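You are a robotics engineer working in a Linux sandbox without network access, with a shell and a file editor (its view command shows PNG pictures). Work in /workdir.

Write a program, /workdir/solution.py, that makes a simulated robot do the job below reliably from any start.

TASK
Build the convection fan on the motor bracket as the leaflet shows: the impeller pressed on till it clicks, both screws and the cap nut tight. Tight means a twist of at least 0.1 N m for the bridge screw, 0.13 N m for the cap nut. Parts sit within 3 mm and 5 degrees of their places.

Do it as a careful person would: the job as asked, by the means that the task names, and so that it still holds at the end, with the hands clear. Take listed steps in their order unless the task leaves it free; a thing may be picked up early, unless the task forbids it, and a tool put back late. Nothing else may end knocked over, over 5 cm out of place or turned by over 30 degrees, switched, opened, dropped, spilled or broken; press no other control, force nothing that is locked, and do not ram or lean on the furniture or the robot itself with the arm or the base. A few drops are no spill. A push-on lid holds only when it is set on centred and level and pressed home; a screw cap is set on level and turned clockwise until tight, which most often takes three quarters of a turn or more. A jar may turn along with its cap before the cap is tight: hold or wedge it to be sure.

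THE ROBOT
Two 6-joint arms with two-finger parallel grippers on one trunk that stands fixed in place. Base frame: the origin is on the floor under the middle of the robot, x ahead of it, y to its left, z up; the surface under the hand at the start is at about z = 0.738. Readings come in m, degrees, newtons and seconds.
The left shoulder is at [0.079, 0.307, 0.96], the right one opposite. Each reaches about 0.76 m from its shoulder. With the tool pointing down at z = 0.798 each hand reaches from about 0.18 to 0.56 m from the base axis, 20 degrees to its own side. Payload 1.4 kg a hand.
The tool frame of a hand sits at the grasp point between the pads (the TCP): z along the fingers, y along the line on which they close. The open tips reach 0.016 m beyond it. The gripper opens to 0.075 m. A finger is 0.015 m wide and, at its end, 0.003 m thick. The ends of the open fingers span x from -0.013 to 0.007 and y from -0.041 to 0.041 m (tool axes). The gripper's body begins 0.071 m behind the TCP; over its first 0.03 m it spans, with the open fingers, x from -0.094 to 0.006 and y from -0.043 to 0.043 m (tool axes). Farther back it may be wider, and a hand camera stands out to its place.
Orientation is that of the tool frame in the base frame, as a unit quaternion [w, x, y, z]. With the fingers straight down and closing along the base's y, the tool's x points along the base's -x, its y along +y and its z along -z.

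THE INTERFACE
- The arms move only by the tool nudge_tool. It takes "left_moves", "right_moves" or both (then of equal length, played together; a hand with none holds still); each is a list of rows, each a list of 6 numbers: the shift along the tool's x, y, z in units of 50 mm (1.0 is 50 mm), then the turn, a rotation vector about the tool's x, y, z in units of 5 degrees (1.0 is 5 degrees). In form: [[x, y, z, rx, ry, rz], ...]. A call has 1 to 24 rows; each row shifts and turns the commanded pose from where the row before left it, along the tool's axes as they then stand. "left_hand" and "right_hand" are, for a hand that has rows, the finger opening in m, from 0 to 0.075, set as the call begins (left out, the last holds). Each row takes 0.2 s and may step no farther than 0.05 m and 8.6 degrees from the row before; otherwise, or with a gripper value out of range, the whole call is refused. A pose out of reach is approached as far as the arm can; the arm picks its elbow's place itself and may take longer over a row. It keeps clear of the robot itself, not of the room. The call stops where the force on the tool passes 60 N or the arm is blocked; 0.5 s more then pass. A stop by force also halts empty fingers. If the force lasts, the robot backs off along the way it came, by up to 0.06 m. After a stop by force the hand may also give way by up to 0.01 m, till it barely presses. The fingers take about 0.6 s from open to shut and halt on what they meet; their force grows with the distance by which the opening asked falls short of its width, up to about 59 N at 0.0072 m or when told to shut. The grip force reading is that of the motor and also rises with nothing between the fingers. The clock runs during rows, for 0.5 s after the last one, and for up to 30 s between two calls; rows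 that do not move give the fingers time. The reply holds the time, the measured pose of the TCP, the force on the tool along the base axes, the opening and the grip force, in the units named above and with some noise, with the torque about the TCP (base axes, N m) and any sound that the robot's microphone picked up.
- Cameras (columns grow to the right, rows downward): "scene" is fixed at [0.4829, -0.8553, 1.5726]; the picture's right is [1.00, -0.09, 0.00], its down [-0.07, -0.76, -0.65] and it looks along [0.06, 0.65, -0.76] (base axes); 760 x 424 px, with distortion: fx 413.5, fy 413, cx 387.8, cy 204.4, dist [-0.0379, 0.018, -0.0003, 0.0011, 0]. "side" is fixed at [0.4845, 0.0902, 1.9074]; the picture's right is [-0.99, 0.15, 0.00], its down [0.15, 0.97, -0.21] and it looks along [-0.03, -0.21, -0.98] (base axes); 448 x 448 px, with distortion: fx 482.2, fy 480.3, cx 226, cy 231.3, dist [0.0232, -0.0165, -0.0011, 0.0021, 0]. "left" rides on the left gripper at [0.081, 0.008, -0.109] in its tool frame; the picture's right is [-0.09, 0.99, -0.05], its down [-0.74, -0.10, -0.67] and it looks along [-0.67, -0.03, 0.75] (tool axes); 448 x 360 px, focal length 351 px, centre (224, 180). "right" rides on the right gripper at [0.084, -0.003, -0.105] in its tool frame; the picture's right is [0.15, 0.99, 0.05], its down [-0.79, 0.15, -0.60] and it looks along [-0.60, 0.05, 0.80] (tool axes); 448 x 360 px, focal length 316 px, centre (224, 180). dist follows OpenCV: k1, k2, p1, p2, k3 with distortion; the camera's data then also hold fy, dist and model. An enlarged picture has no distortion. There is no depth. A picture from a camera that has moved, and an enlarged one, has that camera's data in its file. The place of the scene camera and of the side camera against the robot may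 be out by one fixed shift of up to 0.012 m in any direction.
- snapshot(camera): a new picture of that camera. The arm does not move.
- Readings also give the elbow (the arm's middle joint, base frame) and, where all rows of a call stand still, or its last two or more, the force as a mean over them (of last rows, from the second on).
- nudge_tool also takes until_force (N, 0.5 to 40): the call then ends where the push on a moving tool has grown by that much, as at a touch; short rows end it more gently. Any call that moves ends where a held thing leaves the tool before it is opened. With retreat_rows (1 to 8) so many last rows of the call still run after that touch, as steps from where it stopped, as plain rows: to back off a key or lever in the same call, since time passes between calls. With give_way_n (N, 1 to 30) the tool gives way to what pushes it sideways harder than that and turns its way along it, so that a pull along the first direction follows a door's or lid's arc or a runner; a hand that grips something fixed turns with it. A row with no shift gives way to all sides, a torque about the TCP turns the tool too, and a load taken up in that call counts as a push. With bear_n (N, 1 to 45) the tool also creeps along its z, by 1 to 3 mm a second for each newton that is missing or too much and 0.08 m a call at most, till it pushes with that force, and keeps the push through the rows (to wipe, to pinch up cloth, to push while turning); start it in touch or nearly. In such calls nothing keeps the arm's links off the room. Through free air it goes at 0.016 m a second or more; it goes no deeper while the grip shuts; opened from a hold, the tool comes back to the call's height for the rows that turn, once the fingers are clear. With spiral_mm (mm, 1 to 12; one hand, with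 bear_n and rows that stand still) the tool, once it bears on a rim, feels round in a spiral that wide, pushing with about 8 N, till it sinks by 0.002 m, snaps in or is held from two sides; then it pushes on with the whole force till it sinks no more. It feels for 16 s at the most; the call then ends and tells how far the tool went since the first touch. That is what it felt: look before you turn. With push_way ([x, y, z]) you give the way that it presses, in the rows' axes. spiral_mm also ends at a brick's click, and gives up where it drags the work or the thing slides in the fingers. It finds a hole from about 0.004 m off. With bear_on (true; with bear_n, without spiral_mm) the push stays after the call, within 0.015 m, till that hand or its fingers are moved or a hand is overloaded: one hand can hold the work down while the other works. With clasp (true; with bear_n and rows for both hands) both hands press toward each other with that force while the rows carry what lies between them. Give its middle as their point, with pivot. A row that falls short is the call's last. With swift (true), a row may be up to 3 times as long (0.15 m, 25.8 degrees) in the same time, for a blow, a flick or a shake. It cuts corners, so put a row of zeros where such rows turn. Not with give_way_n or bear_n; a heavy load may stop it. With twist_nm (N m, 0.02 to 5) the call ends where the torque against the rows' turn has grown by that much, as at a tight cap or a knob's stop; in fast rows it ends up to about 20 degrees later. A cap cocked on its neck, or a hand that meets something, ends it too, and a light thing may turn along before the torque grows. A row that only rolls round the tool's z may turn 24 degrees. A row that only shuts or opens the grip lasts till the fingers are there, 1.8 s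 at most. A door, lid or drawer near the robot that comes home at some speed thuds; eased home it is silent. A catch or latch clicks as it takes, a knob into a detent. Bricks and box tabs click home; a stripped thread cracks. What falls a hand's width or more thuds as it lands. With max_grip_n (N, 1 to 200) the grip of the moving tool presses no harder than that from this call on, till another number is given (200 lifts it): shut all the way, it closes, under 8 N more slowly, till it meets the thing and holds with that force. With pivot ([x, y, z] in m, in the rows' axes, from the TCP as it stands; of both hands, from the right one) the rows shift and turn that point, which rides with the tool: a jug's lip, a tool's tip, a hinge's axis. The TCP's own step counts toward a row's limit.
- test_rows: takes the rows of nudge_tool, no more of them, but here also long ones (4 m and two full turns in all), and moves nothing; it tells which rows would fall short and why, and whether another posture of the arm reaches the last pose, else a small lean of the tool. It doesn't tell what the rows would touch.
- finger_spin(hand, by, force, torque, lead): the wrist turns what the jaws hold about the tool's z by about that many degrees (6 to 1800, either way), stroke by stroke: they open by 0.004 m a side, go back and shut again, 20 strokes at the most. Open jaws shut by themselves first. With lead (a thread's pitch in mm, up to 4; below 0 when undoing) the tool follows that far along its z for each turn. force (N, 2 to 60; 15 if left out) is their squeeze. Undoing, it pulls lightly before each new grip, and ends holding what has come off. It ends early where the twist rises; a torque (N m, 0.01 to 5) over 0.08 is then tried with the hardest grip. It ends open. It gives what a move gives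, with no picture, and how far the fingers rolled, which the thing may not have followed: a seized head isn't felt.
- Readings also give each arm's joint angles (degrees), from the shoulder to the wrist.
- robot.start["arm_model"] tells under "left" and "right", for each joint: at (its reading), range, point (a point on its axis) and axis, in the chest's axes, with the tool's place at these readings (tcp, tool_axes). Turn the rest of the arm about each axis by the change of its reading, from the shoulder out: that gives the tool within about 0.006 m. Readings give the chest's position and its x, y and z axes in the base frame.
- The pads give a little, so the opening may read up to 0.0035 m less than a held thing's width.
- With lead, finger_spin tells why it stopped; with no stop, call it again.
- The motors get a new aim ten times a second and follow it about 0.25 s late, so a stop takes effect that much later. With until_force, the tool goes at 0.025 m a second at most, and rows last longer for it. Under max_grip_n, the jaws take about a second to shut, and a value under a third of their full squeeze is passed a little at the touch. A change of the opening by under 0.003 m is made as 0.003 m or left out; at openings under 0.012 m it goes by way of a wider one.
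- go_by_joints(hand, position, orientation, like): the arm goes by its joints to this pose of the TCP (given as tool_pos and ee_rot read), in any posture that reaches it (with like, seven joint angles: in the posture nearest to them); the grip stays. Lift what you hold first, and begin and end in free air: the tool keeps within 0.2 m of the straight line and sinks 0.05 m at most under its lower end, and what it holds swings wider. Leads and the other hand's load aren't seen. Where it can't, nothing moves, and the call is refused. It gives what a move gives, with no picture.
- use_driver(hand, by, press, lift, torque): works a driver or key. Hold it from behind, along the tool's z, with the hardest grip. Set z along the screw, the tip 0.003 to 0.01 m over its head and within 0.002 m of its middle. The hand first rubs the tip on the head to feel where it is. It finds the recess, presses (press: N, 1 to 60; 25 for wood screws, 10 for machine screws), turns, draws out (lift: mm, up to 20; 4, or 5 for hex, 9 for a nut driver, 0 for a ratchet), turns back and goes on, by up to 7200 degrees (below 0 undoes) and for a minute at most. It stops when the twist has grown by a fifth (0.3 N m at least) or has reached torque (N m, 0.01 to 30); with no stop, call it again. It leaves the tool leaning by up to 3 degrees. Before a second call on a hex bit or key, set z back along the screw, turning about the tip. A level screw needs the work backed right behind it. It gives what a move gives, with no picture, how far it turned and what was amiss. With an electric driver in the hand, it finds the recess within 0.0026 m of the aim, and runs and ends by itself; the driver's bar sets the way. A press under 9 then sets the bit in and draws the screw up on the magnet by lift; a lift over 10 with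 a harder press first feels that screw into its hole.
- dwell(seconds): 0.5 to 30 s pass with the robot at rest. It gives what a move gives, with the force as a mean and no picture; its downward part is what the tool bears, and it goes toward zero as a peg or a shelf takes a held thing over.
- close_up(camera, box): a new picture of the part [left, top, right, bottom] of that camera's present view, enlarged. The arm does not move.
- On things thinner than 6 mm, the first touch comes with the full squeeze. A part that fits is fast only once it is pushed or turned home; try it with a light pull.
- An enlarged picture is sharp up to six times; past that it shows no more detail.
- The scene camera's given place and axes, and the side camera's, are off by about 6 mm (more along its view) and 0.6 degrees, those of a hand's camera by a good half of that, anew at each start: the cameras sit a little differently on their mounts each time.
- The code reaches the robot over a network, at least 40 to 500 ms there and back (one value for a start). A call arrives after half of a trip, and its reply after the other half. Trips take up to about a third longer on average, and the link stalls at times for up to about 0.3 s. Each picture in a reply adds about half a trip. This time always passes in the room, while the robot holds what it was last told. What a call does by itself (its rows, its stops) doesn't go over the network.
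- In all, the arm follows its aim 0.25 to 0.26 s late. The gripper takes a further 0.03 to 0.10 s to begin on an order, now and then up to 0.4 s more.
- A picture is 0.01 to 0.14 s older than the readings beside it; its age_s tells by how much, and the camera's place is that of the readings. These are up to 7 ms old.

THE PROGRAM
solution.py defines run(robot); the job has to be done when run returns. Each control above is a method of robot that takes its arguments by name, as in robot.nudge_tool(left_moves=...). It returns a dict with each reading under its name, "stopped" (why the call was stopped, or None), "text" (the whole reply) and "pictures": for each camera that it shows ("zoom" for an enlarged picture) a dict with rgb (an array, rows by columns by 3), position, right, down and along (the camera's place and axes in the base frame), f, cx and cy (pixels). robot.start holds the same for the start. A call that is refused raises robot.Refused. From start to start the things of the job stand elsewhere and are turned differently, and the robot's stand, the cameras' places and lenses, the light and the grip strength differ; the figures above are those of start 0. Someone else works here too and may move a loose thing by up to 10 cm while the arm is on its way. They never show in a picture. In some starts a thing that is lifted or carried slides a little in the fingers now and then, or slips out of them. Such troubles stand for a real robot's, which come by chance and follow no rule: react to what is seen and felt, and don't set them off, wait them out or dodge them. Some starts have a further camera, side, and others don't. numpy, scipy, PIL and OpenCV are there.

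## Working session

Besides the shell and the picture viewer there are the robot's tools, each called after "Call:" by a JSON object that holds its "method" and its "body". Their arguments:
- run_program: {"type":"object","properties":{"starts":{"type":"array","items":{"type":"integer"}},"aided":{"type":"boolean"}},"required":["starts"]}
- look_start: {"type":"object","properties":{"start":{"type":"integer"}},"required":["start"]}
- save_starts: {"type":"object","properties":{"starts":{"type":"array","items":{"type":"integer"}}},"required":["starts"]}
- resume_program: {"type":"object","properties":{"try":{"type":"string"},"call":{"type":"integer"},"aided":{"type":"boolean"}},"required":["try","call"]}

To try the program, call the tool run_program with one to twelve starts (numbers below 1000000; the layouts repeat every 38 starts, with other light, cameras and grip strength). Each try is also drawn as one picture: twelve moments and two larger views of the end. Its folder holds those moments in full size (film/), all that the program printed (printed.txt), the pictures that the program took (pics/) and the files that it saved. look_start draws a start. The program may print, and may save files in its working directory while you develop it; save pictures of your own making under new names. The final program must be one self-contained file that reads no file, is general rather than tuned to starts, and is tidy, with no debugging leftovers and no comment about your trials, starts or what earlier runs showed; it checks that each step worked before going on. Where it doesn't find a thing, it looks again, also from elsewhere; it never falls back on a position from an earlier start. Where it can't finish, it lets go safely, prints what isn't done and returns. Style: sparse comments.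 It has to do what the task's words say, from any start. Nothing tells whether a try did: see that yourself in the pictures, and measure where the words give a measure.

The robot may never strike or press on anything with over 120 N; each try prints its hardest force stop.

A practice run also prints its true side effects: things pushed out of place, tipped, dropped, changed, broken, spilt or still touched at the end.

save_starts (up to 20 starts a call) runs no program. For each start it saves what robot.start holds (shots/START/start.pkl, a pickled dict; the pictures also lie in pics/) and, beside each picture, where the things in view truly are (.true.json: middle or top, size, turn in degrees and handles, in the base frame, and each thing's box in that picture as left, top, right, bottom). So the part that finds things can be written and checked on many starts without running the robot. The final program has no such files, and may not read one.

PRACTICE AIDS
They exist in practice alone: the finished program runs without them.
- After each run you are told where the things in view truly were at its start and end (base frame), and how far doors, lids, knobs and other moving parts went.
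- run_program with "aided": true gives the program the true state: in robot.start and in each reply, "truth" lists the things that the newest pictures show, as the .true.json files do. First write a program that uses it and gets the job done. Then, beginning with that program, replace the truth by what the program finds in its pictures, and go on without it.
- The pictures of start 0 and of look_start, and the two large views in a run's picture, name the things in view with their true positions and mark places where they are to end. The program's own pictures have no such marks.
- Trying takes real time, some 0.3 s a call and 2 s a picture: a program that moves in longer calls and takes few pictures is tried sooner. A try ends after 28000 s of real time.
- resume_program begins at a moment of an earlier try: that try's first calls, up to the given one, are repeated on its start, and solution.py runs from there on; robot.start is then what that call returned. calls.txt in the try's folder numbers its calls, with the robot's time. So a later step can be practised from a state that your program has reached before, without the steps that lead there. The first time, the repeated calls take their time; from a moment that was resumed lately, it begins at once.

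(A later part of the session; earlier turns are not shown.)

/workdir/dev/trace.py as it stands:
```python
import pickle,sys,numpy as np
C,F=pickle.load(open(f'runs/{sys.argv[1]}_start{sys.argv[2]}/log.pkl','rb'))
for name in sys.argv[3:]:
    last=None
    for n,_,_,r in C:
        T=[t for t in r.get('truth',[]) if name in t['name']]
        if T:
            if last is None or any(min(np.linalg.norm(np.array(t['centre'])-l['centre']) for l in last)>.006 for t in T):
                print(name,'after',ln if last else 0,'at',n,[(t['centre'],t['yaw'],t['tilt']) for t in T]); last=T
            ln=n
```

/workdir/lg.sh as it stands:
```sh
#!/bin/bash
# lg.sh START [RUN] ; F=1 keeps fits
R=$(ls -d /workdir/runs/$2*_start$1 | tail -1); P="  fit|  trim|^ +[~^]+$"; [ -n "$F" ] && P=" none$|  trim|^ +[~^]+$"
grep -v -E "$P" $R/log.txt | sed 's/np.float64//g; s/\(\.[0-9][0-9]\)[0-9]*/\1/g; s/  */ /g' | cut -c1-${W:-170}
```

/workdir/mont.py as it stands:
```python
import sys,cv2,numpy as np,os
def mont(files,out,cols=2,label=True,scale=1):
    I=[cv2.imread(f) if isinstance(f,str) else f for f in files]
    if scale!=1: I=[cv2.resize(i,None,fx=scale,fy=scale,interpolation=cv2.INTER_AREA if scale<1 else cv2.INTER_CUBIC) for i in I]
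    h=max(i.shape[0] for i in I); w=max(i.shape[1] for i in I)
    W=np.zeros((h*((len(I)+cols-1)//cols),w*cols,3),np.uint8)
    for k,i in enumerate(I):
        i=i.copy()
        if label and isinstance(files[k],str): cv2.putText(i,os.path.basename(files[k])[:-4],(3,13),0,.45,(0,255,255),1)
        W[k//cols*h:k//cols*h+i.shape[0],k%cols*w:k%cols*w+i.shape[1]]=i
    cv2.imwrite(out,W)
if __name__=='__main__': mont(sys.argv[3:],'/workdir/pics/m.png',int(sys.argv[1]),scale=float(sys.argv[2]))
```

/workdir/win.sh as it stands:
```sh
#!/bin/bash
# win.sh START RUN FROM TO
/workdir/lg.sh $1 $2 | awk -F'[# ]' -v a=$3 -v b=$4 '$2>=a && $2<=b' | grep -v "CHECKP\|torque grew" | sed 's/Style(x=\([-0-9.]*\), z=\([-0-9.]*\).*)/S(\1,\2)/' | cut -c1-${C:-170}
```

```bash
cd /workdir && cat src/f_arm.py src/g_world.py
```

```text
# ---------------------------------------------------------------- arms

STILL = [0.0] * 6
ROW = np.repeat([0.05, 5 * DEG], 3)
WOBBLE = deviations(0.7, 0.7, 0.15, 0.15)
SAG = np.array([0, 0.4, 0.1, 1.3, 1.4, 0]) * DEG
LASH = np.array([0.13, 0.06, 0.02, 0.04, 0.1, 0.06]) * DEG
RATTLE = np.array([0.08, 0.04, 0.03, 0.04, 0.06, 0.04]) * DEG
STIFFNESS = np.array([80, 80, 80, 10, 10, 10])
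FRICTION = np.array([0.42, 0, 0, 0.72, 0.72, 0.72]) * DEG
LOADED_FRICTION = np.array([0, 1.1, 1.0, 1.2, 1.2, 0]) * DEG
UNEVEN = np.array([0.06, 0.13, 0.18, 0.14, 0.08, 0.08, 0.04, 0.08, 0.1, 0.1, 0.06, 0.06]) * DEG


def camera_pose(picture):
    U, _, V = np.linalg.svd(np.array([picture['right'], picture['down'], picture['along']], float).T)
    return pose(picture['position'], U @ V)


class Drag(Belief):
    """Learns how far the command has to run ahead of each joint, against friction and the weight in the hand."""

    def __init__(self):
        super().__init__()
        self.lasting, self.local, self.weight = self.add(UNEVEN + 0.03 * DEG), self.add(UNEVEN), self.add([0])

    def lead(self, load, lever, way):
        bias, band = (self.x[self.lasting] + self.x[self.local]).reshape(2, 6)
        return bias + way * (band + FRICTION + LOADED_FRICTION * abs(load)) + self.x[self.weight] * lever / STIFFNESS

    def carry(self, weight):
        self.fade(self.weight, 0, (0.45 * weight) ** 2)
        self.x[self.weight] = weight


class Arm:
    """Moves one arm by its joints, makes up for their friction and tells where the tool truly is."""
    busy, parked, partner = False, False, None

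    def __init__(self, robot, side, belief):
        self.robot, self.side, self.belief, self.drag = robot, side, belief, Drag()
        self.mirror = 1 if side == 'right' else -1
        model = robot.start['arm_model'][side]
        self.base = np.array(model['point'][0]) * [1, 1, 0] + robot.start['chest position']
        self.q, self.play, self.held, self.hold = self.angles(model['at']), np.zeros(6), None, None
        self.offset = belief.add(np.array([0.5, 0.7, 0.6, 3, 2.5, 2.5]) * DEG)
        self.sag = belief.add(np.array([0, 0.3, 0.4, 0.5, 0.8, 0.1]) * DEG)
        self.stand = belief.add(deviations(14, 12, 0.8, 0.1))
        self.wobble, self.rattle = belief.add(WOBBLE), belief.add(RATTLE)
        trimmed = pose(self.base + [0.35, 0, -0.08], hand_axes(0))
        self.settle(inverse(trimmed, self.base))
        belief.learn(lambda: (self.pose() - trimmed)[:3, 3], self.slots(), np.eye(3) / (2.5 * MM) ** 2)
        self.read(robot.start)
        self.aim, self.heard = forward(self.q, self.base), ''
        tool = pose(robot.start[side + '_tool_pos'], (np.array(model['tool_axes']) @ robot.start['chest axes']).T)
        lens = robot.start['pictures'][side]
        self.mount, self.field = twist(untwist(inv(tool) @ camera_pose(lens))), np.array([lens['cx'], lens['cy']]) / lens['f']
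        self.camera = Frame(belief, self, self.mount, deviations(2.5, 3, 0.4, 0.4))
        eye = self.mount[:3, 3] / MM
        cube = apply(pose(eye, self.mount[:3, :3]), list(itertools.product((-12, 12), (-12, 12), (-24, 0))))
        boom = [(x, eye[1] + y, eye[2] + z) for x in (-20, eye[0]) for y in (-8, 8) for z in (-16, -3)]
        self.hulls = HAND_HULLS + [Hull(cube), Hull(boom)]
        self.corners = np.vstack([hull.corners for hull in self.hulls])

    def angles(self, j):
        return np.array([self.mirror * j[0], j[1], j[3] - 90, j[4], self.mirror * (j[5] - 90), self.mirror * j[6]]) * DEG

    def read(self, reply):
        self.reply = reply
        q = self.angles(reply[self.side + '_joint angles'])
        T = forward(q, self.base)
        R = Rotation.from_quat(np.roll(reply[self.side + '_ee_rot'], -1)).as_matrix()
        miss = untwist(pose(reply[self.side + '_tool_pos'] - T[:3, 3], R @ T[:3, :3].T))
        weight = np.array([17, 17, 17, 1, 1, 1])
        J = jacobian(q, self.base) * weight[:, None]
        self.settle(q + solve(J.T @ J + np.eye(6), J.T @ (miss * weight)))
        self.width, self.torque = reply[self.side + '_grip_width'], reply[self.side + '_wrist_torque'][2]

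    def settle(self, q):
        step, self.q = q - self.q, q
        self.play = np.clip(self.play + np.where(abs(step) > 0.1 * DEG, step / (0.1 * DEG), 0), -1, 1)
        self.load = self.loads(q)[0]
        keep = np.exp(-abs(step).max() / (40 * DEG))
        self.belief.fade(self.wobble, keep, np.diag(WOBBLE ** 2) * (1 - keep ** 2))
        self.drag.fade(self.drag.local, keep, np.diag(UNEVEN ** 2) * (1 - keep ** 2))
        self.shake(np.exp(-abs(step).max() / (3 * DEG)))

    def shake(self, keep=0.0, size=1.0):
        self.belief.fade(self.rattle, keep, np.diag((size * RATTLE) ** 2) * (1 - keep ** 2))

    def loads(self, q):
        """How heavily gravity loads each joint, and the joints' levers to the fingertips."""
        places, axes, T = chain(q, self.base)
        arms = apply(T, [(-0.04, 0, -0.12), (0, 0, 0.012)])[:, None] - places
        hand, tips = axes[:, 0] * arms[..., 1] - axes[:, 1] * arms[..., 0]
        return -(hand + tips * self.drag.x[self.drag.weight] / 16) / 0.3, tips

    def error(self, load):
        return self.belief.x[self.offset] + self.belief.x[self.rattle] - LASH * self.play + (self.belief.x[self.sag] + SAG) * load

    def root(self):
        x = self.belief.x[self.stand]
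        return pose(self.base + x[:3], rot(x[3:]))

    def pose(self, q=None):
        q = self.q + self.error(self.load) if q is None else q + self.error(self.loads(q)[0])
        return self.root() @ forward(q, np.zeros(3)) @ twist(self.belief.x[self.wobble])

    def slots(self):
        return self.offset + self.sag + self.stand + self.wobble + self.rattle

    def joints(self, T):
        """The joint readings at which the tool is truly at T."""
        q = inverse(inv(self.root()) @ T @ twist(-self.belief.x[self.wobble]), np.zeros(3))
        return q - self.error(self.loads(q - self.belief.x[self.offset])[0])

    def command(self, q, way=0, push=0):
        """The joint command under which joints that move this way arrive at q, with that push downward."""
        load, lever = self.loads(q)
        lead = self.drag.lead(load, lever, way) - push * lever / STIFFNESS
        return np.clip(q + lead, LOWEST - 1.5 * DEG, HIGHEST + 2 * DEG)

    def rows_to(self, q):
        start, goal = self.aim, forward(q, self.base)
        x = untwist(inv(start) @ goal)
        rows, n = [], int(max(norm(x[:3]) / 0.048, norm(x[3:]) / (8.3 * DEG))) + 1
        for k in range(n):
            row = untwist(inv(self.aim) @ between(start, goal, (k + 1) / n))
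            self.aim = self.aim @ twist(row)
            rows.append((row / ROW).tolist())
        return rows

    def send(self, rows, opening=None, **options):
        """Plays rows. Tells whether they ran to their end; a stop that was not asked for is trouble."""
        if opening is not None:
            options[self.side + '_hand'] = float(np.clip(opening, 0, 0.075))
        for k in range(0, len(rows), 24):
            reply = self.robot.nudge_tool(**{self.side + '_moves': rows[k:k + 24]}, **options)
            options.pop(self.side + '_hand', None)
            self.read(reply)
            self.heard += ' '.join(line for line in reply['text'].split('\n') if line.startswith('heard'))
            if reply['stopped'] or 'out of reach' in reply['text']:
                self.resume()
                if 'torque' in (reply['stopped'] or '') or 'left the tool' in (reply['stopped'] or '') and not self.held:
                    return False
                raise Trouble(f'the {self.side} arm was stopped: {reply["stopped"] or "out of reach"}')
        return True

    def follow(self, route, opening=None, rest=1, free=True, push=0, **options):
        """Goes through a list of joint readings, a row or more for each."""
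        rows, last, way, run = [], self.q, np.zeros(6), np.zeros(6)
        least = (0.1 if len(route) > 1 else 0.02) * DEG
        for k, q in enumerate(route):
            ahead = route[min(k + 1, len(route) - 1)] - last
            ahead = np.where(abs(ahead) > 0.2 * DEG, ahead, route[-1] - last)
            turned = np.where(abs(ahead) > least, np.sign(ahead), way)
            run = np.where(turned == way, run, 0) + abs(q - last)
            way = turned
            if k == 0:
                rows += self.rows_to(self.command(last, 0.8 * way))
            command = self.command(q + LASH * (way - self.play) * abs(way), way, push)
            rows += self.rows_to(command)
            last = q
        ended = self.send(rows + [STILL] * rest, opening, **options)
        if ended and free and rest:
            loads = self.loads(last)
            self.drag.learn(lambda: self.drag.lead(*loads, way) - command + self.q, list(range(len(self.drag.x))),
                            np.diag((run > (0.7 * DEG if len(route) > 1 else least)) / (0.14 * DEG) ** 2))
        return ended

    def trim(self, point, goal, tolerance, yaw=None, lower=True, tries=8):
        """Brings a point of the tool to the goal by wrist and shoulder; without `lower`, all but the shoulder's part."""
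        for _ in range(tries):
            T, J, step = self.pose(), jacobian(self.q, self.base, point), np.zeros(6)
            miss = np.append(goal - apply(T, point), 0 if yaw is None else wrap(yaw - bearing(T[:3, 1])))
            step[[1, 3, 4, 5]] = solve(np.vstack([J[:3], np.eye(6)[5] if yaw is None else J[5]])[:, [1, 3, 4, 5]], miss)
            rates = J[:3] if lower else J[:2] - np.outer(J[:2, 1], J[2] / J[2, 1])
            effect = abs(step) * (norm(rates, axis=0) + (yaw is not None) * 0.026 * abs(J[5]))
            say('  trim', effect[[1, 3, 4, 5]] * np.sign(step[[1, 3, 4, 5]]) / MM)
            if effect.max() < tolerance:
                break
            self.follow([np.clip(self.q + step * (effect >= tolerance), LOWEST, HIGHEST)])

    def downward(self, point):
        """The shoulder's turn that lowers a point of the tool by a metre, and the way that the point goes with it."""
        way = jacobian(self.q, self.base, point)[:3, 1]
        return np.eye(6)[1] / -way[2], way / -way[2]

    def rise(self, height, step):
        route = [self.q]
        line = self.line(self.pose(), pose(UP * height) @ self.pose(), step)
        for q in line:
            route.append(q if slack(q) > 0 else lifted(route[-1], height / len(line)))
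        self.follow(route[1:])

    def line(self, start, goal, step=0.02):
        x = untwist(inv(start) @ goal)
        n = int(max(norm(x[:3]) / step, norm(x[3:]) / (6 * DEG))) + 1
        return [self.joints(between(start, goal, (k + 1) / n)) for k in range(n)]

    def go(self, goal, step=0.01, **options):
        route = self.line(self.pose(), goal, step)
        if min(map(slack, route)) < min(slack(self.q), 0) - 1.5 * DEG:
            raise Trouble(f'the {self.side} arm cannot reach that far')
        self.follow(route, **options)

    def aim_at(self, T):
        """Commands a pose outright, so that the errors of many rows do not add up."""
        turn = np.roll(Rotation.from_matrix(T[:3, :3]).as_quat(), 1)
        try:
            self.read(self.robot.go_by_joints(hand=self.side, position=T[:3, 3].tolist(), orientation=turn.tolist()))
            self.aim = T
        except self.robot.Refused as refusal:
            say('REFUSED', refusal)
            self.read(self.robot.nudge_tool(**{self.side + '_moves': self.rows_to(inverse(T, self.base))}))

    def relax(self):
        """Takes all strain off the joints where they stand."""
        self.aim_at(forward(self.command(self.q), self.base))

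    def resume(self):
        """A stop sets the commands of both arms to where they are, and so lets them sag."""
        other, wanted = self.partner, self.partner.aim
        self.aim, other.aim = forward(self.q, self.base), forward(other.q, other.base)
        self.relax()
        other.aim_at(wanted)

    def grip(self, opening, wait=2):
        self.send(self.rows_to(self.command(self.q)) + [STILL] * wait, opening)

    def holding(self):
        return self.held is not None and self.width > max(self.hold.width - 7 * MM, 2 * MM)

    def balls(self, q):
        """Centres and radii of balls round the arm's links, and then round the hand."""
        places, _, T = chain(q, self.base)
        links = [places[k] + share * (places[k + 1] - places[k]) for k in (1, 2) for share in (0.25, 0.5, 0.75, 1)]
        hand = apply(T, [(-0.045, 0, -0.1), self.mount[:3, 3], (-0.02, 0, -0.025)])
        return np.vstack([links, places[4], hand]), np.array([55, 55, 55, 60, 60, 55, 50, 50, 50, 70, 35, 55]) * MM

    def surface(self, q):
        """Points on the links and on the shut hand."""
        centres, radii = self.balls(q)
        ways = np.array([way for way in itertools.product((-1, 0, 1), repeat=3) if any(way)])
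        links = centres[:-3, None] + radii[:-3, None, None] * ways / norm(ways, axis=1)[:, None]
        hand = np.vstack([np.linspace(a, b, 7) for hull in self.hulls + FINGER_HULLS
                          for a, b in itertools.combinations(hull.corners, 2)])
        return np.vstack([*links, apply(self.pose(q), np.vstack([hand, hand * [1, -1, 1]]))])

    def distance(self, points, width):
        """How far points in the tool's frame are from the fingers, and from the rest of the hand."""
        folded = points.copy()
        folded[:, 1] = abs(points[:, 1]) - width / 2
        return (np.min([hull.distance(folded) for hull in FINGER_HULLS], 0),
                np.min([hull.distance(points) for hull in self.hulls], 0))

    def hides(self, eye, points, own):
        hidden = np.zeros(len(points), bool)
        if not own:
            rays = points - eye
            for centre, radius in list(zip(*self.balls(self.q)))[:-3]:
                share = (rays @ (centre - eye) / (rays ** 2).sum(1)).clip(0, 1)
                hidden |= norm(eye + share[:, None] * rays - centre, axis=1) < radius
        T = inv(self.pose())
        eye, points = apply(T, eye), apply(T, points)
        hidden |= covered(HAND_HULLS if own else self.hulls, eye, points, 3 * MM)
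        shift = np.array([0, self.width / 2, 0])
        for flip in ([1, 1, 1], [1, -1, 1]):
            hidden |= covered(FINGER_HULLS, eye * flip - shift, points * flip - shift, (0.2 if own else 1.5) * MM)
        return hidden


# ---------------------------------------------------------------- the bench

CELL, CORNER = 4 * MM, np.array([0.16, -0.8])


def cells(points):
    return ((points[..., :2] - CORNER) / CELL).round().clip(0, [199, 399]).astype(np.int32)


class Bench:
    """The cameras, the arms and the things, and the ways to measure where they are."""

    def __init__(self, robot):
        self.robot, self.belief, self.things = robot, Belief(), []
        self.top = Frame(self.belief, None, pose(UP * 0.738), deviations(0, 8, 0.05, 0))
        self.arms = [Arm(robot, side, self.belief) for side in ('left', 'right')]
        self.arms[1].partner, self.arms[0].partner = self.arms
        self.lenses = robot.start['pictures']
        self.cameras = {arm.side: arm.camera for arm in self.arms}
        self.clutter = np.array(list(itertools.product(np.arange(0.5, 0.8, 0.01), np.arange(-0.7, 0.7, 0.01), [0.98])))
        self.shore, self.failed, self.eyes, self.greens = None, [], [], {name: [] for name in self.lenses}
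        self.fixed = [name for name in self.lenses if name not in self.cameras]
        for name in self.fixed:
            self.cameras[name] = Frame(self.belief, None, camera_pose(self.lenses[name]), deviations(8, 11, 0.6, 0.6))

    def level(self):
        return self.top.place()[2]

    def inland(self, points):
        """How far points are from the edge of the bench."""
        x, y = np.moveaxis(cells(points), -1, 0)
        return self.shore[y, x]

    def add(self, kind, T, errors):
        thing = Thing(kind, self.belief, self.top, inv(self.top.pose()) @ T, np.zeros(6))
        thing.loosen(thing.doubt(errors, pivot=thing.middle * [1, 1, thing.kind == 'screw']))
        self.things.append(thing)
        return thing

    def forget(self, thing):
        self.things.remove(thing)
        if thing.own[-1] == len(self.belief.x) - 1:
            self.belief.x, self.belief.P = self.belief.x[:-6], self.belief.P[:-6, :-6]

    def shoot(self, camera, box=None):
        if box is None:
            picture = self.robot.snapshot(camera=camera)['pictures'][camera]
        else:
            picture = self.robot.close_up(camera=camera, box=[int(round(b)) for b in box])['pictures']['zoom']
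        for arm in self.arms:
            if arm.side == camera:
                axes = (camera_pose(picture) @ inv(arm.mount))[:3, :3]
                arm.q = inverse(pose(picture['position'] - axes @ arm.mount[:3, 3], axes), arm.base)
        return View(picture, self.cameras[camera], self.greens[camera])

    def zoom(self, camera, point, radius):
        """An enlarged picture of a ball round the point, or None if that is out of sight."""
        lens = self.lenses[camera]
        size, p = np.array(np.shape(lens['rgb'])[1::-1]), apply(inv(self.cameras[camera].pose()), point)
        u = p[:2] / max(p[2], 1e-3)
        u = u * (1 + lens.get('dist', [0])[0] * min(u @ u, 1)) * lens['f'] + [lens['cx'], lens['cy']]
        span = radius / max(p[2], 1e-3) * lens['f']
        if p[2] < 0.03 or (abs(u - size / 2) > size / 2 + 0.7 * span).any():
            return None
        half = size / 2 * np.clip(2 * span / size.min(), 1 / 6, 1)
        if half[0] > 0.45 * size[0]:
            return self.shoot(camera)
        u = np.clip(u, half, size - half)
        return self.shoot(camera, np.concatenate([u - half, u + half]))

    def hider(self, view, *ignored):
        """A test for whether points in the camera's frame are hidden by the hands or by other things."""
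        C = view.frame.pose()
        others = [(thing, inv(thing.pose()) @ C) for thing in self.things if thing not in ignored]

        def hidden(points):
            out = np.zeros(len(points), bool)
            rays = points / norm(points, axis=1)[:, None]
            for thing, T in others:
                middle = apply(inv(T), thing.middle)
                if (middle @ middle - (rays @ middle) ** 2).min() < (thing.size + 2 * MM) ** 2:
                    out |= covered(thing.shapes, T[:3, 3], apply(T, points - rays * 0.8 * MM), 0.3 * MM)
            for arm in self.arms:
                out |= arm.hides(C[:3, 3], apply(C, points), arm.camera is view.frame)
            return out
        return hidden

    def take(self, view, frame, fit):
        slots = sorted(set(view.frame.slots()) ^ set(frame.slots()))
        self.belief.learn(lambda: untwist(inv(view.frame.pose() @ fit.T) @ frame.pose()), slots, fit.info, fit.pull)

    def compare(self, view, thing, doubt=0, turn=0):
        T, spread_ = self.belief.relation(view.frame, thing)
        if T[2, 3] < 0.03:
            return None
        guesses = []
        for M in thing.turns(turn):
            R = np.kron(np.eye(2), M[:3, :3])
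            guesses.append((T @ M, R.T @ spread_ @ R + doubt))
        return match(view, thing.shapes, guesses, self.hider(view, thing))

    def measure(self, view, thing, doubt=None, least=0.45, turn=0):
        """Looks for a thing at its expected place, or shifted and turned, and learns from it. Tells if it is there."""
        if view is None:
            return False
        fit = self.compare(view, thing)
        if doubt is not None and (fit is None or fit.score < 0.8 or fit.strain > 20):
            shifted = self.compare(view, thing, doubt, turn)
            if shifted and shifted.good(least) and not (fit and fit.good(shifted.score - 0.07) and fit.strain < 25):
                thing.loosen(doubt)
                thing.T, fit = inv(thing.parent.pose()) @ view.frame.pose() @ shifted.expected, shifted
        if fit and fit.good(least):
            self.take(view, thing, fit)
            return True
        return False

    def measure_fingers(self, arm, view):
        guess = self.belief.relation(view.frame, arm)
        fit = match(view, finger_lines(arm.width), [guess], lambda points: np.zeros(len(points), bool))
        if fit and fit.score > 0.5:
            self.take(view, arm, fit)
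```

```bash
cd /workdir && cat src/c_parts.py src/h_space.py src/i_plan.py
```

```text
# ---------------------------------------------------------------- part drawings

DRAWINGS = {
    'bracket': [Box((-79.7, 79.7), (-54.8, 54.8), (4, 7), 'grey'), patch((25, 75.2), (-48.5, -39.4), 7),
                Round(10.95, (7, 18), 'brass', bore=4.2), Round(3.95, (7, 33.8), 'brass', -55),
                Round(4.35, (7, 58), 'steel', 26, 2.55), Round(4.35, (7, 58), 'steel', -26, 2.55)],
    'rotor': [Round(4, (0.7, 16), 'steel'), Round(15, (15.9, 34), 'steel'), Round(14, 35), Round(4, (35, 64.2), 'steel'),
              Round(3, (65, 107.4), 'steel'), Round(2.9, (107.2, 117.2), 'steel'), Round(2, 118.7)],
    'long spacer': [Round(8, (0, 16), 'blue', bore=5.1)],
    'stator': [Box((-36, 36), (-27, 27), (0, 20), 'black'), Round(16.1, 20), Round(4.85, 20, x=26),
               Round(4.85, 20, x=-26), Box((39, 66), (-17, 17), (2, 27), 'copper'),
               Box((36, 64), (19, 27), (0, 20), 'black'), Box((36, 64), (-27, -19), (0, 20), 'black'),
               Box((37.7, 68), (17, 19), (0, 29)), Box((37.7, 68), (-19, -17), (0, 29))],
    'short spacer': [Round(8, (0, 12), 'brass', bore=5.1)],
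    'bush': [Round(8, (0, 10.5), 'white', bore=4.4)],
    'bridge': [Box((-37, 37), (-11, 11), (0, 9), 'grey'), Round(8.95, 9, 'brass', bore=4.15),
               Round(3.15, 9, x=26), Round(3.15, 9, x=-26)],
    'screw': [Round(2.9, (1.5, 12.2), 'steel'), Round(2, 0), Round(5.5, (12.2, 15.4), 'steel'), Round(4.45, 16.4)],
    'disc': [Round(27, (0, 1.5), 'white'), Round(8, (1.5, 12), 'white', bore=3.25)] + vanes(6, (14, 25.9), 0.62, (1.5, 11), 'white'),
    'collar': [Round(8, (0, 12), 'black', bore=3.3)],
    'impeller': [Round(68, (0, 2), 'black'), Round(11.9, (2, 15), 'black', bore=3.1)] + vanes(8, (42, 67.3), 0.5, (2, 18), 'black'),
    'washer': [Round(11, (0, 4), 'red', bore=3.3)],
    'nut': [Round(13.2, (0, 12), 'brass')],
    'rest': [Box((-19.3, 19.3), (-19.3, 19.3), (0, 4)), Box((-19.3, 19.3), (-5.8, 5.8), (4, 12))],
}
SKINS = {kind: np.vstack([shape.skin(5 * MM) for shape in shapes if shape.solid]) for kind, shapes in DRAWINGS.items()}
BORE = DRAWINGS['stator'][1]
SKINS['stator'] = np.vstack([SKINS['stator'][norm(SKINS['stator'][:, :2], axis=1) > BORE.radius],
                             BORE.circle(BORE.radius, BORE.high, 3 * MM)[0]])
SYMMETRY = {'bracket': 360 * DEG, 'stator': 360 * DEG, 'bridge': 180 * DEG, 'rest': 180 * DEG, 'disc': 60 * DEG,
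            'impeller': 45 * DEG}
PARTS = Counter({'bracket': 1, 'impeller': 1, 'stator': 1, 'disc': 1, 'bridge': 1, 'rotor': 1, 'nut': 1, 'washer': 1,
                 'long spacer': 2, 'short spacer': 2, 'bush': 1, 'collar': 1, 'screw': 2})
RINGS = ('long spacer', 'short spacer', 'bush', 'collar')
KEYED = ('stator', 'bridge')
LYING = {kind: pose(UP * z * MM, rot([0, tilt * DEG, 0]))
         for kind, z, tilt in [('screw', 2.45, 76), ('rotor', 15, 90), ('nut', 13.2, 90), *((ring, 8, 90) for ring in RINGS)]}
WEIGHTS = {'bracket': 6.0, 'stator': 4.0, 'rotor': 1.3, 'impeller': 1.0, 'bridge': 0.4, 'nut': 0.3}

# A style of grip: x and z of the point between the pads, the width, the floor under the tips, a cost, the part's
# axis that the jaws close along (if they do), a turn of all this about z, and how far the hand leans round z.
Style = namedtuple('Style', 'x z width floor cost axis turn lean', defaults=(0, 0, None, 0, 0))
GRIPS = {'bracket': [Style(0, 13, 22, 7), Style(26, 40, 9, 7, 1), Style(-26, 40, 9, 7, 1)],
         'rotor': [Style(0, 53, 8), Style(0, 85, 6, 0, 1), Style(0, 25, 30, 0, 2)],
         'stator': [Style(16, 13, 54, axis=1), Style(-25, 19, 22, 0, 4, 0),
                    *(Style(-29.5, 19, 31, 0, 4.5, 0, turn * DEG) for turn in (-36.9, 36.9))],
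         'bridge': [Style(x, 5, 22, 0, abs(x) / 28, 1) for x in (0, 14, -14, 28, -28)],
         'long spacer': [Style(0, 11, 16)], 'short spacer': [Style(0, 7, 16)], 'bush': [Style(0, 6, 16)],
         'collar': [Style(0, 7, 16)], 'screw': [Style(0, 13.8, 11)], 'disc': [Style(0, 7, 52, 0.5)],
         'impeller': [Style(0, 9, 24, 2)], 'washer': [Style(0, 2, 22, -3), Style(0, 2, 22, -1.5, 1)], 'nut': [Style(0, 7, 26.5)]}

# A finger by height: z, the x of its back edge, its thickness.
FINGER = ((16.3, -5.1, 2.7), (1, -18.6, 5.4), (-11.1, -26.3, 7.55), (-29, -37.6, 14.85), (-44, -52, 21), (-68, -92, 24))
FRONT = 6


def finger_lines(width):
    half = width / MM / 2
    return [path(*[(back, side * half, z) for z, back, _ in FINGER[3::-1]], (FRONT, side * half, FINGER[0][0]),
                 *[(FRONT, side * (half + thick), z) for z, _, thick in FINGER[:5]]) for side in (1, -1)]


FINGER_HULLS = [Hull([(x, y, z) for z, back, thick in rows for x in (FRONT, back) for y in (0, thick)])
                for rows in (FINGER[:3], FINGER[2:5], FINGER[4:])]
HAND_HULLS = [Box((-94, 6), (-45, 45), (-92, -68)), Box((-92, -14), (-30, 30), (-200, -92)),
              Box((-118, -60), (-30, 30), (-200, -135))]


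# ---------------------------------------------------------------- free space

FAR = 0.025


class Blocked(Trouble):
    """No way has room enough."""


def body_distance(points, base):
    shelf = np.maximum(points[:, 0] - 0.18, points[:, 2] - 0.86)
    return np.minimum(shelf, norm(points[:, :2] - base[:2], axis=1) - 0.09)


def awkwardness(q, leeway=0.0):
    room = slack(q) / DEG + leeway
    return np.inf if room < 3 else 0.15 * max(0, 9 - room) + 0.15 * q[5] ** 2 + 0.8 * q[4] ** 2


def tightness(room, wanted=6 * MM):
    return np.inf if room < 1.2 * MM else 6 * max(0, 1 - room / wanted) ** 2


class Space:
    """What an arm has to keep clear of."""

    def __init__(self, bench, arm, without=(), extra=()):
        self.arm, self.level = arm, bench.level()
        things = [thing for thing in bench.things if thing not in without and thing is not arm.held]
        arms = [arm.partner.surface(arm.partner.q)] if arm.partner.busy else []
        self.points = np.vstack([bench.clutter, *extra, *arms] + [thing.points() for thing in things])
        self.tree = cKDTree(self.points)

    def near(self, T, floor=-np.inf):
        """The points near the hand and above a floor, in the tool's frame."""
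        p = apply(inv(T), self.points)
        return p[(abs(p - (0, 0, -0.09)) < (0.145, 0.09, 0.135)).all(1) & (self.points[:, 2] > floor)]

    def hand_room(self, T, width, floor=-np.inf):
        corners = apply(T, self.arm.corners)
        return np.concatenate([*self.arm.distance(self.near(T, floor), width), corners[:, 2] - self.level - 3 * MM,
                               body_distance(corners, self.arm.base), [FAR]]).min()

    def link_room(self, q):
        centres, radii = self.arm.balls(q)
        return (np.minimum(self.tree.query(centres, distance_upper_bound=0.1)[0], centres[:, 2] - self.level) - radii)[:-3].min()

    def room(self, q, width):
        T = self.arm.pose(q)
        tips = apply(T, [(0, width / 2, 0.016), (0, -width / 2, 0.016)])
        room = min(self.hand_room(T, width), self.link_room(q), tips[:, 2].min() - self.level)
        if self.arm.held:
            load = apply(T @ self.arm.held.local(), self.arm.held.skin[::1 + len(self.arm.held.skin) // 250])
            load[:, 2] -= self.arm.held.weight * MM
            room = min(room, self.tree.query(load, distance_upper_bound=FAR)[0].min(),
                       load[:, 2].min() - self.level, body_distance(load, self.arm.base).min())
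        return room

    def sight(self, T, point):
        """Whether the hand's camera sees a point with the tool at T."""
        camera = T @ self.arm.mount
        seen = apply(inv(camera), point)
        ray = np.linspace(point, camera[:3, 3], 60)[int(0.9 / norm(seen)):]
        return (abs(seen[:2]) + 3 * MM < seen[2] * self.arm.field).all() and (
            self.tree.query(ray, distance_upper_bound=3 * MM)[0] > 1).all()

    def raised(self, q, height):
        """Stops on the way straight up to a height."""
        rise = height - forward(q, self.arm.base)[2, 3]
        return [lifted(q, part) for part in np.linspace(0, rise, 1 + max(0, int(np.ceil(rise / 0.055))))[1:]]

    def detours(self, start, goal):
        yield []
        low = min(forward(q, self.arm.base)[2, 3] for q in (start, goal))
        for rise in (0.03, 0.06, 0.09, 0.12, 0.15, 0.19, 0.24):
            yield self.raised(start, low + rise) + self.raised(goal, low + rise)[::-1]
        for height, rise in itertools.product((0.2, 0.28), (0.05, 0.12, 0.2)):
            hub = inverse(pose([0.3, 0, self.level + height], hand_axes(0, 15 * DEG)), self.arm.base * UP)
            hubs = [np.concatenate([q[:1], hub[1:5], q[5:] / 2]) for q in (start, goal)]
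            yield self.raised(start, low + rise) + hubs + self.raised(goal, low + rise)[::-1]

    def steps(self, stops):
        route = []
        for a, b in zip(stops, stops[1:]):
            x = untwist(inv(forward(a, self.arm.base)) @ forward(b, self.arm.base))
            n = int(np.ceil(max(norm(x[:3]) / 0.028, norm(x[3:]) / (7 * DEG), abs(b - a).max() / (8 * DEG)) - 1e-6))
            route += [a + (b - a) * (k + 1) / n for k in range(n)]
        before = ([stops[0]] * 2 + route)[-2]
        return route[:-1] + [before + (stops[-1] - before) * share for share in (0.6, 0.9, 1)]

    def soundings(self, route, width):
        """Places along a route with the room at each; the less room, the closer together."""
        room = 0
        for a, b in zip([self.arm.q] + route, route):
            x = untwist(inv(forward(a, self.arm.base)) @ forward(b, self.arm.base))
            length, share = norm(x[:3]) + 0.06 * norm(x[3:]) + 1e-9, 0
            while share < 1:
                share = min(1, share + (max(room, 0) + 5 * MM) / length)
                q = a + share * (b - a)
                room = self.room(q, width)
                yield self.arm.pose(q)[:3, 3], room

    def route(self, goal, width):
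        """Joint readings that lead to the goal by the lowest way that has room."""
        ends = [(self.arm.pose(q)[:3, 3], self.room(q, width)) for q in (self.arm.q, goal)]
        least = min(4 * MM, min(room for _, room in ends) - 2 * MM)
        best, best_lack = None, np.inf
        for detour in self.detours(self.arm.q, goal):
            route, lack = self.steps([self.arm.q, *detour, goal]), 0
            for place, room in self.soundings(route, width):
                wanted = min(0.02, *(end_room - 2 * MM + 0.2 * norm(place - end) for end, end_room in ends))
                lack = max(lack, wanted - room) if room > least else np.inf
                if lack >= best_lack - MM:
                    break
            else:
                best, best_lack = route, lack
            if best_lack < MM:
                break
        if best is None:
            raise Blocked(f'the {self.arm.side} arm finds no free way')
        return best



# ---------------------------------------------------------------- planning

PAD, TIP = UP * 10.5 * MM, UP * 16.3 * MM
TILTS = np.array([-32, -25, -18, -9, 0, 8, 16, 24, 32, 39, 45, 50, 53, 56]) * DEG
TURNS = np.arange(24) * 15 * DEG
RELEASE = 7 * MM
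HOPELESS = 14.0


def upright(T):
    return T[2, 2] > 0.9


def tips(T, width):
    """The height of the lowest corner of the fingertips."""
    return apply(T, [(x, side * (width / 2 + 2.7 * MM), TIP[2]) for x in (-5.1 * MM, 6 * MM) for side in (1, -1)])[:, 2].min()


def closing_ways(kind, T):
    """The styles of grip for a part at T, each with a bearing along which the jaws close."""
    if kind in KEYED:
        return [(style, bearing(T[:3, style.axis]) + style.turn + turn) for style in GRIPS[kind] for turn in TURNS[::12]]
    if abs(T[2, 2]) > 0.9:
        return list(itertools.product(GRIPS[kind], yaw_of(T) + (TURNS[::4] if kind == 'disc' else TURNS)))
    length = SKINS[kind][:, 2].max() / MM
    if kind == 'rotor':
        more = [style._replace(lean=lean * DEG, cost=style.cost + 0.5) for style in GRIPS[kind][:2] for lean in (-28, 28)]
    else:
        more = [Style(0, length / 2, length, 0, 1.5, axis=2)]
    return [(style, bearing(T[:3, 2]) + turn) for style in GRIPS[kind] + more for turn in TURNS[6 * (style.axis != 2)::12]]


class Hold:
    """One way for an arm to take a thing that stands at T."""
    blind, tries = False, 0

    def __init__(self, space, thing, T, style, way, tilt):
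        self.space, self.arm, self.thing, self.style, self.tilt = space, space.arm, thing, style, tilt
        self.spot, self.width = rot(UP * style.turn) @ [style.x, 0, style.z] * MM, style.width * MM
        pad = apply(T, self.spot)
        bottom = T[2, 3] + (style.floor * MM if upright(T) else (thing.skin @ T[2, :3]).min() - 1.3 * MM)
        self.tool = pose(pad, rot(T[:3, 2] * style.lean) @ hand_axes(way - np.pi / 2, tilt)) @ pose(-PAD)
        self.tool[2, 3] += max(0, bottom + 2.5 * MM - tips(self.tool, self.width))
        self.floor, self.grip = tips(self.tool, self.width) - 0.8 * MM, inv(T) @ self.tool
        self.key = (self.arm.side, style, tilt, *self.grip[2, :3].round(1),
                    round(wrap(way - yaw_of(T) + 1), 2) * (SYMMETRY.get(thing.kind, 0) > 3))
        self.cost = style.cost + 0.5 * (tilt / (45 * DEG)) ** 2
        self.checked, self.room, self.opening, self.back = False, 0, None, None

    def check(self):
        """Adds what reach and room cost, and settles the opening and the way in."""
        if not self.checked:
            self.checked = True
            q = self.arm.joints(self.tool)
            self.cost += awkwardness(q)
            if self.cost < np.inf:
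                self.room = min(self.clearance(), self.space.link_room(q))
                self.cost += tightness(self.room)
            if self.cost < np.inf and not self.in_sight(0.025):
                self.cost += 1.5
        return self.cost

    def in_sight(self, distance):
        middle = apply(self.tool @ inv(self.grip), self.thing.middle)
        return self.thing.size > 0.025 or self.space.sight(pose(self.back * distance) @ self.tool, middle)

    def clearance(self):
        own = apply(inv(self.grip), self.thing.skin)
        wide = own[(abs(own[:, 1]) > self.width / 2 + 1.5 * MM) & (apply(self.tool, own)[:, 2] > self.floor)]
        room = min(self.space.hand_room(self.tool, self.width, self.floor), self.arm.distance(own, 0)[1].min() + 2 * MM)
        if room < MM:
            return room
        points = np.vstack([wide, self.space.near(self.tool, self.floor)])
        gaps = np.array([2.5, 4, 6, 9]) * MM
        rooms = np.minimum.accumulate([self.arm.distance(points, self.width + 2 * gap)[0].min(initial=FAR) for gap in gaps])
        best = np.minimum(rooms, gaps).argmax()
        self.opening = self.width + 2 * gaps[best]
        ways = []
        for back in (-self.tool[:3, 2], (UP - self.tool[:3, 2]) / 2, UP):
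            if slack(self.arm.joints(pose(back * 0.045) @ self.tool)) > DEG:
                ways.append((min(self.space.hand_room(pose(back * d) @ self.tool, self.opening, self.floor)
                                 for d in (0.008, 0.018, 0.03, 0.045)), back))
                if ways[-1][0] > min(rooms[best], 6 * MM):
                    break
        way_room, self.back = max(ways, key=lambda way: way[0], default=(0, None))
        return min(room, rooms[best], gaps[best] + MM, way_room)


class Target:
    """Poses at any of which a thing is to end, coming down from `rise` above; it may be let go `short` of them."""

    def __init__(self, poses, rise=0.03, easy_tilt=np.pi, short=0.0):
        self.poses, self.rise, self.easy_tilt, self.short, self.costs = poses, rise, easy_tilt, short, {}

    def best(self, space, grip, width, leeway=0.0):
        """The cost, the pose and the height of release that suit a thing held in this way."""
        tilt = (angle_between((self.poses[0] @ grip)[:3, 2], -UP) / self.easy_tilt) ** 2
        best, options = (np.inf, None, 0), []

        def cramp(room):
            return tightness(room + leeway * MM, 4 * MM) + 70 * max(0.012 - room, 0)
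        for T in self.poses if tilt < HOPELESS and abs((self.poses[0] @ grip)[2, 1]) < 0.6 else []:
            cost = awkwardness(space.arm.joints(pose(UP * self.rise) @ T @ grip), leeway)
            if cost < np.inf:
                options.append(((cost + awkwardness(space.arm.joints(T @ grip), leeway)) / 2 + tilt, T))
        for cost, T in sorted(options, key=lambda option: option[0]):
            room = space.link_room(space.arm.joints(T @ grip))
            heights = [*np.arange(self.rise, self.short, -0.015), *np.linspace(self.short, 0, int(self.short / 0.003) + 1)]
            for height in heights:
                if cost + cramp(room) >= best[0]:
                    break
                tool = pose(UP * height) @ T @ grip
                floor = tips(tool, width) + MM
                room = min(room, space.hand_room(tool, width, floor), space.hand_room(tool, width + RELEASE, floor))
                total = cost + cramp(room) + 100 * height
                if height <= self.short and total < best[0]:
                    best = total, T, height
        return best

    def cost(self, hold):
        if hold.key not in self.costs:
            self.costs[hold.key] = self.best(hold.space, hold.grip, hold.width)[0]
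        return self.costs[hold.key]


class Plan:
    """Works out how to take one thing to a target."""

    def __init__(self, bench, thing, target, without=(), extra=()):
        self.bench, self.thing, self.target = bench, thing, target
        self.spaces = {arm: Space(bench, arm, (thing, *without), extra) for arm in bench.arms}

    def holds(self, T):
        holds = []
        for arm, space in self.spaces.items():
            reach = norm((apply(T, self.thing.middle) - arm.base)[:2])
            for (style, way), tilt in itertools.product(closing_ways(self.thing.kind, T), TILTS):
                roll = wrap(way - np.pi / 2 - bearing(T[:3, 3] - arm.base))
                if abs(roll) < 125 * DEG and reach < 0.57 + (0.3 * np.sin(tilt) - 0.04) * np.cos(roll) + 0.2 * abs(style.lean):
                    hold = Hold(space, self.thing, T, style, way, tilt)
                    hold.cost += 0.1 * roll ** 2 + 2 * sum(
                        norm(untwist(inv(tool) @ hold.tool) / deviations(20, 20, 25, 25)) < 1 for tool in self.bench.failed)
                    holds.append(hold)
        return holds

    def direct(self, T, limit=np.inf):
        """The cheapest hold that takes the thing from T to the target, with its cost."""
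        best = None
        onward = [(hold, self.target.cost(hold)) for hold in self.holds(T) if hold.cost < limit]
        for hold, cost in sorted(onward, key=lambda pair: pair[0].cost + pair[1]):
            if hold.cost + cost + 0.15 >= limit:
                break
            if hold.check() + cost < limit:
                best, limit = hold, hold.cost + cost
        return (limit, best) if best else (np.inf, None)

    def some_holds(self):
        """A few good and unlike holds for the thing as it stands."""
        chosen = []
        for hold in sorted(self.holds(self.thing.pose()), key=Hold.check):
            like = [other for other in chosen if other.arm is hold.arm]
            if hold.cost < np.inf and len(like) < 6 and all(
                    norm(untwist(inv(other.tool) @ hold.tool)[3:]) > (22 if upright(self.thing.pose()) else 12) * DEG
                    for other in like):
                chosen.append(hold)
        return chosen

    def resting(self):
        """The attitudes in which the thing may be laid down."""
        T, kind = self.thing.pose(), self.thing.kind
        if kind in LYING and (kind == 'screw' or abs(T[2, 2]) < 0.7):
            return [np.eye(4)] * (kind in RINGS) + [LYING[kind]]
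        return [np.eye(4)]

    def spots(self, later, builder):
        """Free places on the bench, the handiest first, each with a cost."""
        grid = np.array(list(itertools.product(np.arange(0.24, 0.68, 0.01), np.arange(-0.6, 0.6, 0.01))))
        radius = norm((self.thing.skin - self.thing.middle) @ self.resting()[-1][:2, :3].T, axis=1).max()
        room = cKDTree(np.vstack([plan.spaces[builder].points[:, :2] for plan in (self, later)])).query(grid)[0] - radius
        edge = self.bench.inland(grid) - radius
        cost = (15 * np.maximum(abs(norm(grid - builder.base[:2], axis=1) - 0.37) - 0.06, 0)
                + 50 * np.maximum(0.04 - room, 0) + 30 * np.maximum(0.04 - edge, 0)
                + norm(grid - self.thing.place()[:2], axis=1))
        cost[(room < 0.008) | (edge < 0.003)] = np.inf
        while cost.min() < np.inf:
            k = cost.argmin()
            yield cost[k], np.append(grid[k], self.bench.level())
            cost[norm(grid - grid[k], axis=1) < 0.035] = np.inf

    def halfway(self, holds, later, builder, limit=np.inf):
        """The cheapest hold and resting pose from which a later plan gets the thing on, with the whole cost."""
        best, tried = (limit, None, None), 0
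        for spot_cost, spot in itertools.islice(self.spots(later, builder), 200 if holds else 0):
            if tried >= (8 if best[0] < HOPELESS else 25) or spot_cost + holds[0].cost > best[0]:
                break
            reached = False
            for attitude in self.resting():
                centred = pose(-apply(attitude, self.thing.middle) * [1, 1, 0]) @ attitude
                poses = [yawed(turn, spot) @ centred for turn in TURNS]
                alike = SYMMETRY.get(self.thing.kind, 0) < 3 and upright(attitude)
                for group in [poses] if alike else [[T] for T in poses[::2]]:
                    down = Target(group)
                    cost, hold = min(((hold.cost + down.cost(hold) + spot_cost, hold) for hold in holds),
                                     key=lambda pair: pair[0])
                    reached |= cost < np.inf
                    T = down.best(hold.space, hold.grip, hold.width)[1] if cost < best[0] else None
                    if T is not None:
                        cost += min(later.direct(T, best[0] - cost)[0], HOPELESS + 3 * spot_cost)
                        if cost < best[0]:
                            best = cost, hold, T
            tried += reached
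        return best
```

```bash
cd /workdir && F=1 C=210 ./win.sh 19 038 698 715; python3 dev/trace.py 038 19 "bridge screw" | sed -n 1,60p | cut -c1-140
```

```text
#698 width 9.5 57.8 [([424, 243, 746], -53.0, 75), ([270, 284, 745], 114.0, 76)]
#699 MOUNT screw left short 0.0 q [-50.13 13.84 65.25 -47.89 6.46 2.77]
#702 fit left screw score 0.68 n 193 share 0.75 strain 10.0 d [-0.51 -0.53 0.18] [-1.45 -1.6 0. ]
#702 fit left screw score 0.62 n 146 share 0.70 strain 4.1 d [-0.99 0.38 0.19] [-2.21 -2.17 0. ]
#702 fit left stator score 0.21 n 72 share 0.09 strain 2.4 d [ 0.67 -0.37 1.68] [-0.13 -0.12 0.05]
#702 fit left rotor score 0.30 n 88 share 0.19 strain 4.5 d [-1.65 -1.27 0.62] [-0.05 -0.01 -0.17]
#702 fit left bridge score 0.38 n 298 share 0.86 strain 5.4 d [0.51 0.41 2.14] [-0.01 0.29 -0.93]
#702 fit left short spacer score 0.50 n 46 share 0.29 strain 26.4 d [4.37 2.58 2.41] [-0.07 -0.34 0.45]
#703 fit left screw score 0.65 n 154 share 0.73 strain 1.0 d [ 0.06 -0.09 0.01] [-0.04 -0.3 -0. ]
#703 fit left screw score 0.68 n 159 share 0.71 strain 1.2 d [-0.06 0.06 0.03] [-0.6 -0.95 0.01]
#703 fit left stator score 0.13 n 106 share 0.14 strain 6.0 d [-0.99 -1.84 1.67] [-0.18 -0.09 -0.19]
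#703 fit left rotor score 0.28 n 88 share 0.19 strain 4.6 d [-1.77 -1.29 0.57] [-0.09 0.05 -0.16]
#703 fit left bridge score 0.41 n 295 share 0.86 strain 5.1 d [0.5 0.55 2.11] [ 0.03 0.19 -0.87]
#703 fit left short spacer score 0.32 n 17 share 0.11 strain 0.3 d [-0.34 -0.38 0.33] [-0.05 -0. -0.04]
#705 fit side bracket score 0.54 n 107 share 0.25 strain 3.8 d [ 0.1 0.04 -0.25] [ 0.01 -0.01 0.01]
#705 fit side stator score 0.48 n 421 share 0.72 strain 5.1 d [ 0.03 0.09 -0.21] [ 0.07 -0.07 -0.01]
#705 fit side rotor score 0.69 n 78 share 0.36 strain 10.1 d [-0.03 0.1 -0.06] [-0.28 -0.09 -0.01]
#705 fit side bridge score 0.94 n 113 share 0.55 strain 4.1 d [-0.03 0.27 0. ] [ 0.22 0.01 -1.33]
#708 touch [ 0.11 -0.36 -2.21] [-0.1, -0.5, 1.4]
#709 touch [ 0.79 1.23 -5.33] [-1.2, 0.0, 0.4]
#710 touch [ 0.81 -0.8 -6.7 ] [0.1, 0.3, 2.0]
#713 fit left screw score 0.54 n 176 share 0.72 strain 0.6 d [ 0.04 -0.03 0. ] [ 0.1 -0.18 -0.01]
#713 fit left screw score 0.57 n 216 share 0.74 strain 2.6 d [-0.89 1.32 3.22] [-0.52 -0.82 0. ]
#713 fit left rotor score 0.28 n 88 share 0.17 strain 10.3 d [ 0.02 1.33 -3.37] [0.28 0.21 0.06]
#713 fit left bridge score 0.38 n 317 share 0.82 strain 5.4 d [0.75 0.62 2.5 ] [-0.1 -0.01 0.15]
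#713 fit left short spacer score 0.29 n 22 share 0.12 strain 1.2 d [-0.26 -0.65 1.25] [-0.09 -0.07 -0.04]
#714 peck screw 0 [-2.39 2.51 -6.21] [0.0, 0.8, 0.5] T(-27,-1,64 y-69 t4)
#714 slid 0.0 [-2.01 3.19 0.36] [0.0, 0.8, 0.5] T(-27,-1,64 y-69 t4)
bridge screw after 0 at 1 [([0.424, 0.244, 0.745], -58.0, 76), ([0.27, 0.284, 0.745], 114.0, 76)]
bridge screw after 698 at 699 [([0.423, 0.243, 0.774], -53.0, 75), ([0.27, 0.284, 0.745], 114.0, 76)]
bridge screw after 699 at 700 [([0.287, 0.017, 0.845], -66.0, 23), ([0.27, 0.284, 0.745], 114.0, 76)]
bridge screw after 700 at 701 [([0.292, -0.005, 0.834], -69.0, 3), ([0.27, 0.284, 0.745], 114.0, 76)]
bridge screw after 706 at 707 [([0.291, 0.001, 0.826], -69.0, 3), ([0.27, 0.284, 0.745], 114.0, 76)]
bridge screw after 707 at 708 [([0.291, 0.001, 0.818], -69.0, 2), ([0.27, 0.284, 0.745], 114.0, 76)]
bridge screw after 711 at 712 [([0.296, -0.005, 0.824], -69.0, 3), ([0.27, 0.284, 0.745], 114.0, 76)]
bridge screw after 713 at 714 [([0.294, -0.002, 0.813], -69.0, 4), ([0.27, 0.284, 0.745], 114.0, 76)]
bridge screw after 715 at 716 [([0.298, -0.006, 0.808], -77.0, 64), ([0.27, 0.284, 0.745], 114.0, 76)]
bridge screw after 757 at 758 [([0.298, -0.006, 0.808], -77.0, 64), ([0.271, 0.286, 0.78], 70.0, 91)]
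bridge screw after 758 at 759 [([0.298, -0.006, 0.808], -77.0, 64), ([0.484, -0.21, 0.774], 72.0, 77)]
bridge screw after 762 at 763 [([0.298, -0.006, 0.808], -77.0, 64), ([0.477, -0.209, 0.769], 19.0, 76)]
bridge screw after 765 at 766 [([0.298, -0.006, 0.808], -77.0, 64), ([0.475, -0.207, 0.753], 23.0, 76)]
bridge screw after 766 at 767 [([0.298, -0.006, 0.808], -77.0, 64), ([0.48, -0.206, 0.749], 22.0, 75)]
bridge screw after 783 at 784 [([0.298, -0.006, 0.808], -77.0, 64), ([0.48, -0.204, 0.773], -10.0, 76)]
bridge screw after 784 at 785 [([0.298, -0.006, 0.808], -77.0, 64), ([0.295, -0.002, 0.828], 18.0, 3)]
bridge screw after 788 at 789 [([0.298, -0.006, 0.808], -77.0, 64), ([0.292, 0.002, 0.817], 17.0, 3)]
bridge screw after 790 at 791 [([0.298, -0.005, 0.808], -79.0, 64), ([0.295, 0.006, 0.813], 17.0, 2)]
bridge screw after 792 at 793 [([0.298, -0.006, 0.808], -78.0, 64), ([0.297, 0.0, 0.818], 18.0, 3)]
bridge screw after 798 at 799 [([0.296, -0.007, 0.808], -34.0, 65), ([0.303, -0.001, 0.813], 17.0, 2)]
bridge screw after 799 at 800 [([0.296, -0.007, 0.808], -34.0, 65), ([0.299, -0.001, 0.818], 17.0, 3)]
bridge screw after 803 at 804 [([0.296, -0.007, 0.808], -34.0, 65), ([0.303, -0.001, 0.813], 17.0, 2)]
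bridge screw after 810 at 811 [([0.296, -0.008, 0.809], -33.0, 66), ([0.297, -0.001, 0.816], 18.0, 2)]
bridge screw after 824 at 825 [([0.287, -0.023, 0.792], 22.0, 180), ([0.295, -0.003, 0.811], 18.0, 3)]
bridge screw after 828 at 829 [([0.287, -0.023, 0.792], 22.0, 180), ([0.406, 0.193, 0.746], -40.0, 75)]
bridge screw after 829 at 830 [([0.287, -0.023, 0.792], 22.0, 180), ([0.406, 0.199, 0.746], -75.0, 76)]
bridge screw after 832 at 833 [([0.327, -0.023, 0.792], 12.0, 180), ([0.406, 0.199, 0.746], -75.0, 76)]
bridge screw after 897 at 898 [([0.327, -0.023, 0.792], 12.0, 180), ([0.402, 0.199, 0.772], -74.0, 76)]
bridge screw after 898 at 899 [([0.327, -0.023, 0.792], 12.0, 180), ([0.321, 0.02, 0.839], -119.0, 19)]
bridge screw after 899 at 900 [([0.327, -0.023, 0.792], 12.0, 180), ([0.334, -0.007, 0.833], -120.0, 2)]
bridge screw after 902 at 903 [([0.327, -0.023, 0.792], 12.0, 180), ([0.336, 0.003, 0.819], -120.0, 1)]
bridge screw after 904 at 905 [([0.327, -0.023, 0.792], 12.0, 180), ([0.338, 0.0, 0.813], -119.0, 1)]
bridge screw after 906 at 907 [([0.327, -0.023, 0.792], 12.0, 180), ([0.343, -0.004, 0.819], -119.0, 1)]
bridge screw after 909 at 910 [([0.327, -0.023, 0.792], 12.0, 180), ([0.341, -0.004, 0.813], -119.0, 1)]
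bridge screw after 911 at 912 [([0.327, -0.023, 0.792], 12.0, 180), ([0.342, -0.004, 0.819], -119.0, 1)]
bridge screw after 914 at 915 [([0.327, -0.023, 0.792], 12.0, 180), ([0.339, -0.002, 0.808], -119.0, 1)]
bridge screw after 983 at 984 [([0.327, -0.025, 0.792], 13.0, 180), ([0.338, -0.004, 0.802], -23.0, 0)]
```

```bash
cd /workdir && python3 mont.py 3 1 runs/038_start19/f0702.jpg runs/038_start19/f0705.jpg runs/038_start19/f0713.jpg runs/038_start19/f0787.jpg $(ls runs/038_start19/f079[3-8].jpg | head -1) $(ls runs/038_start19/f090[0-9].jpg | tail -1)
```

```text
(no output)
```

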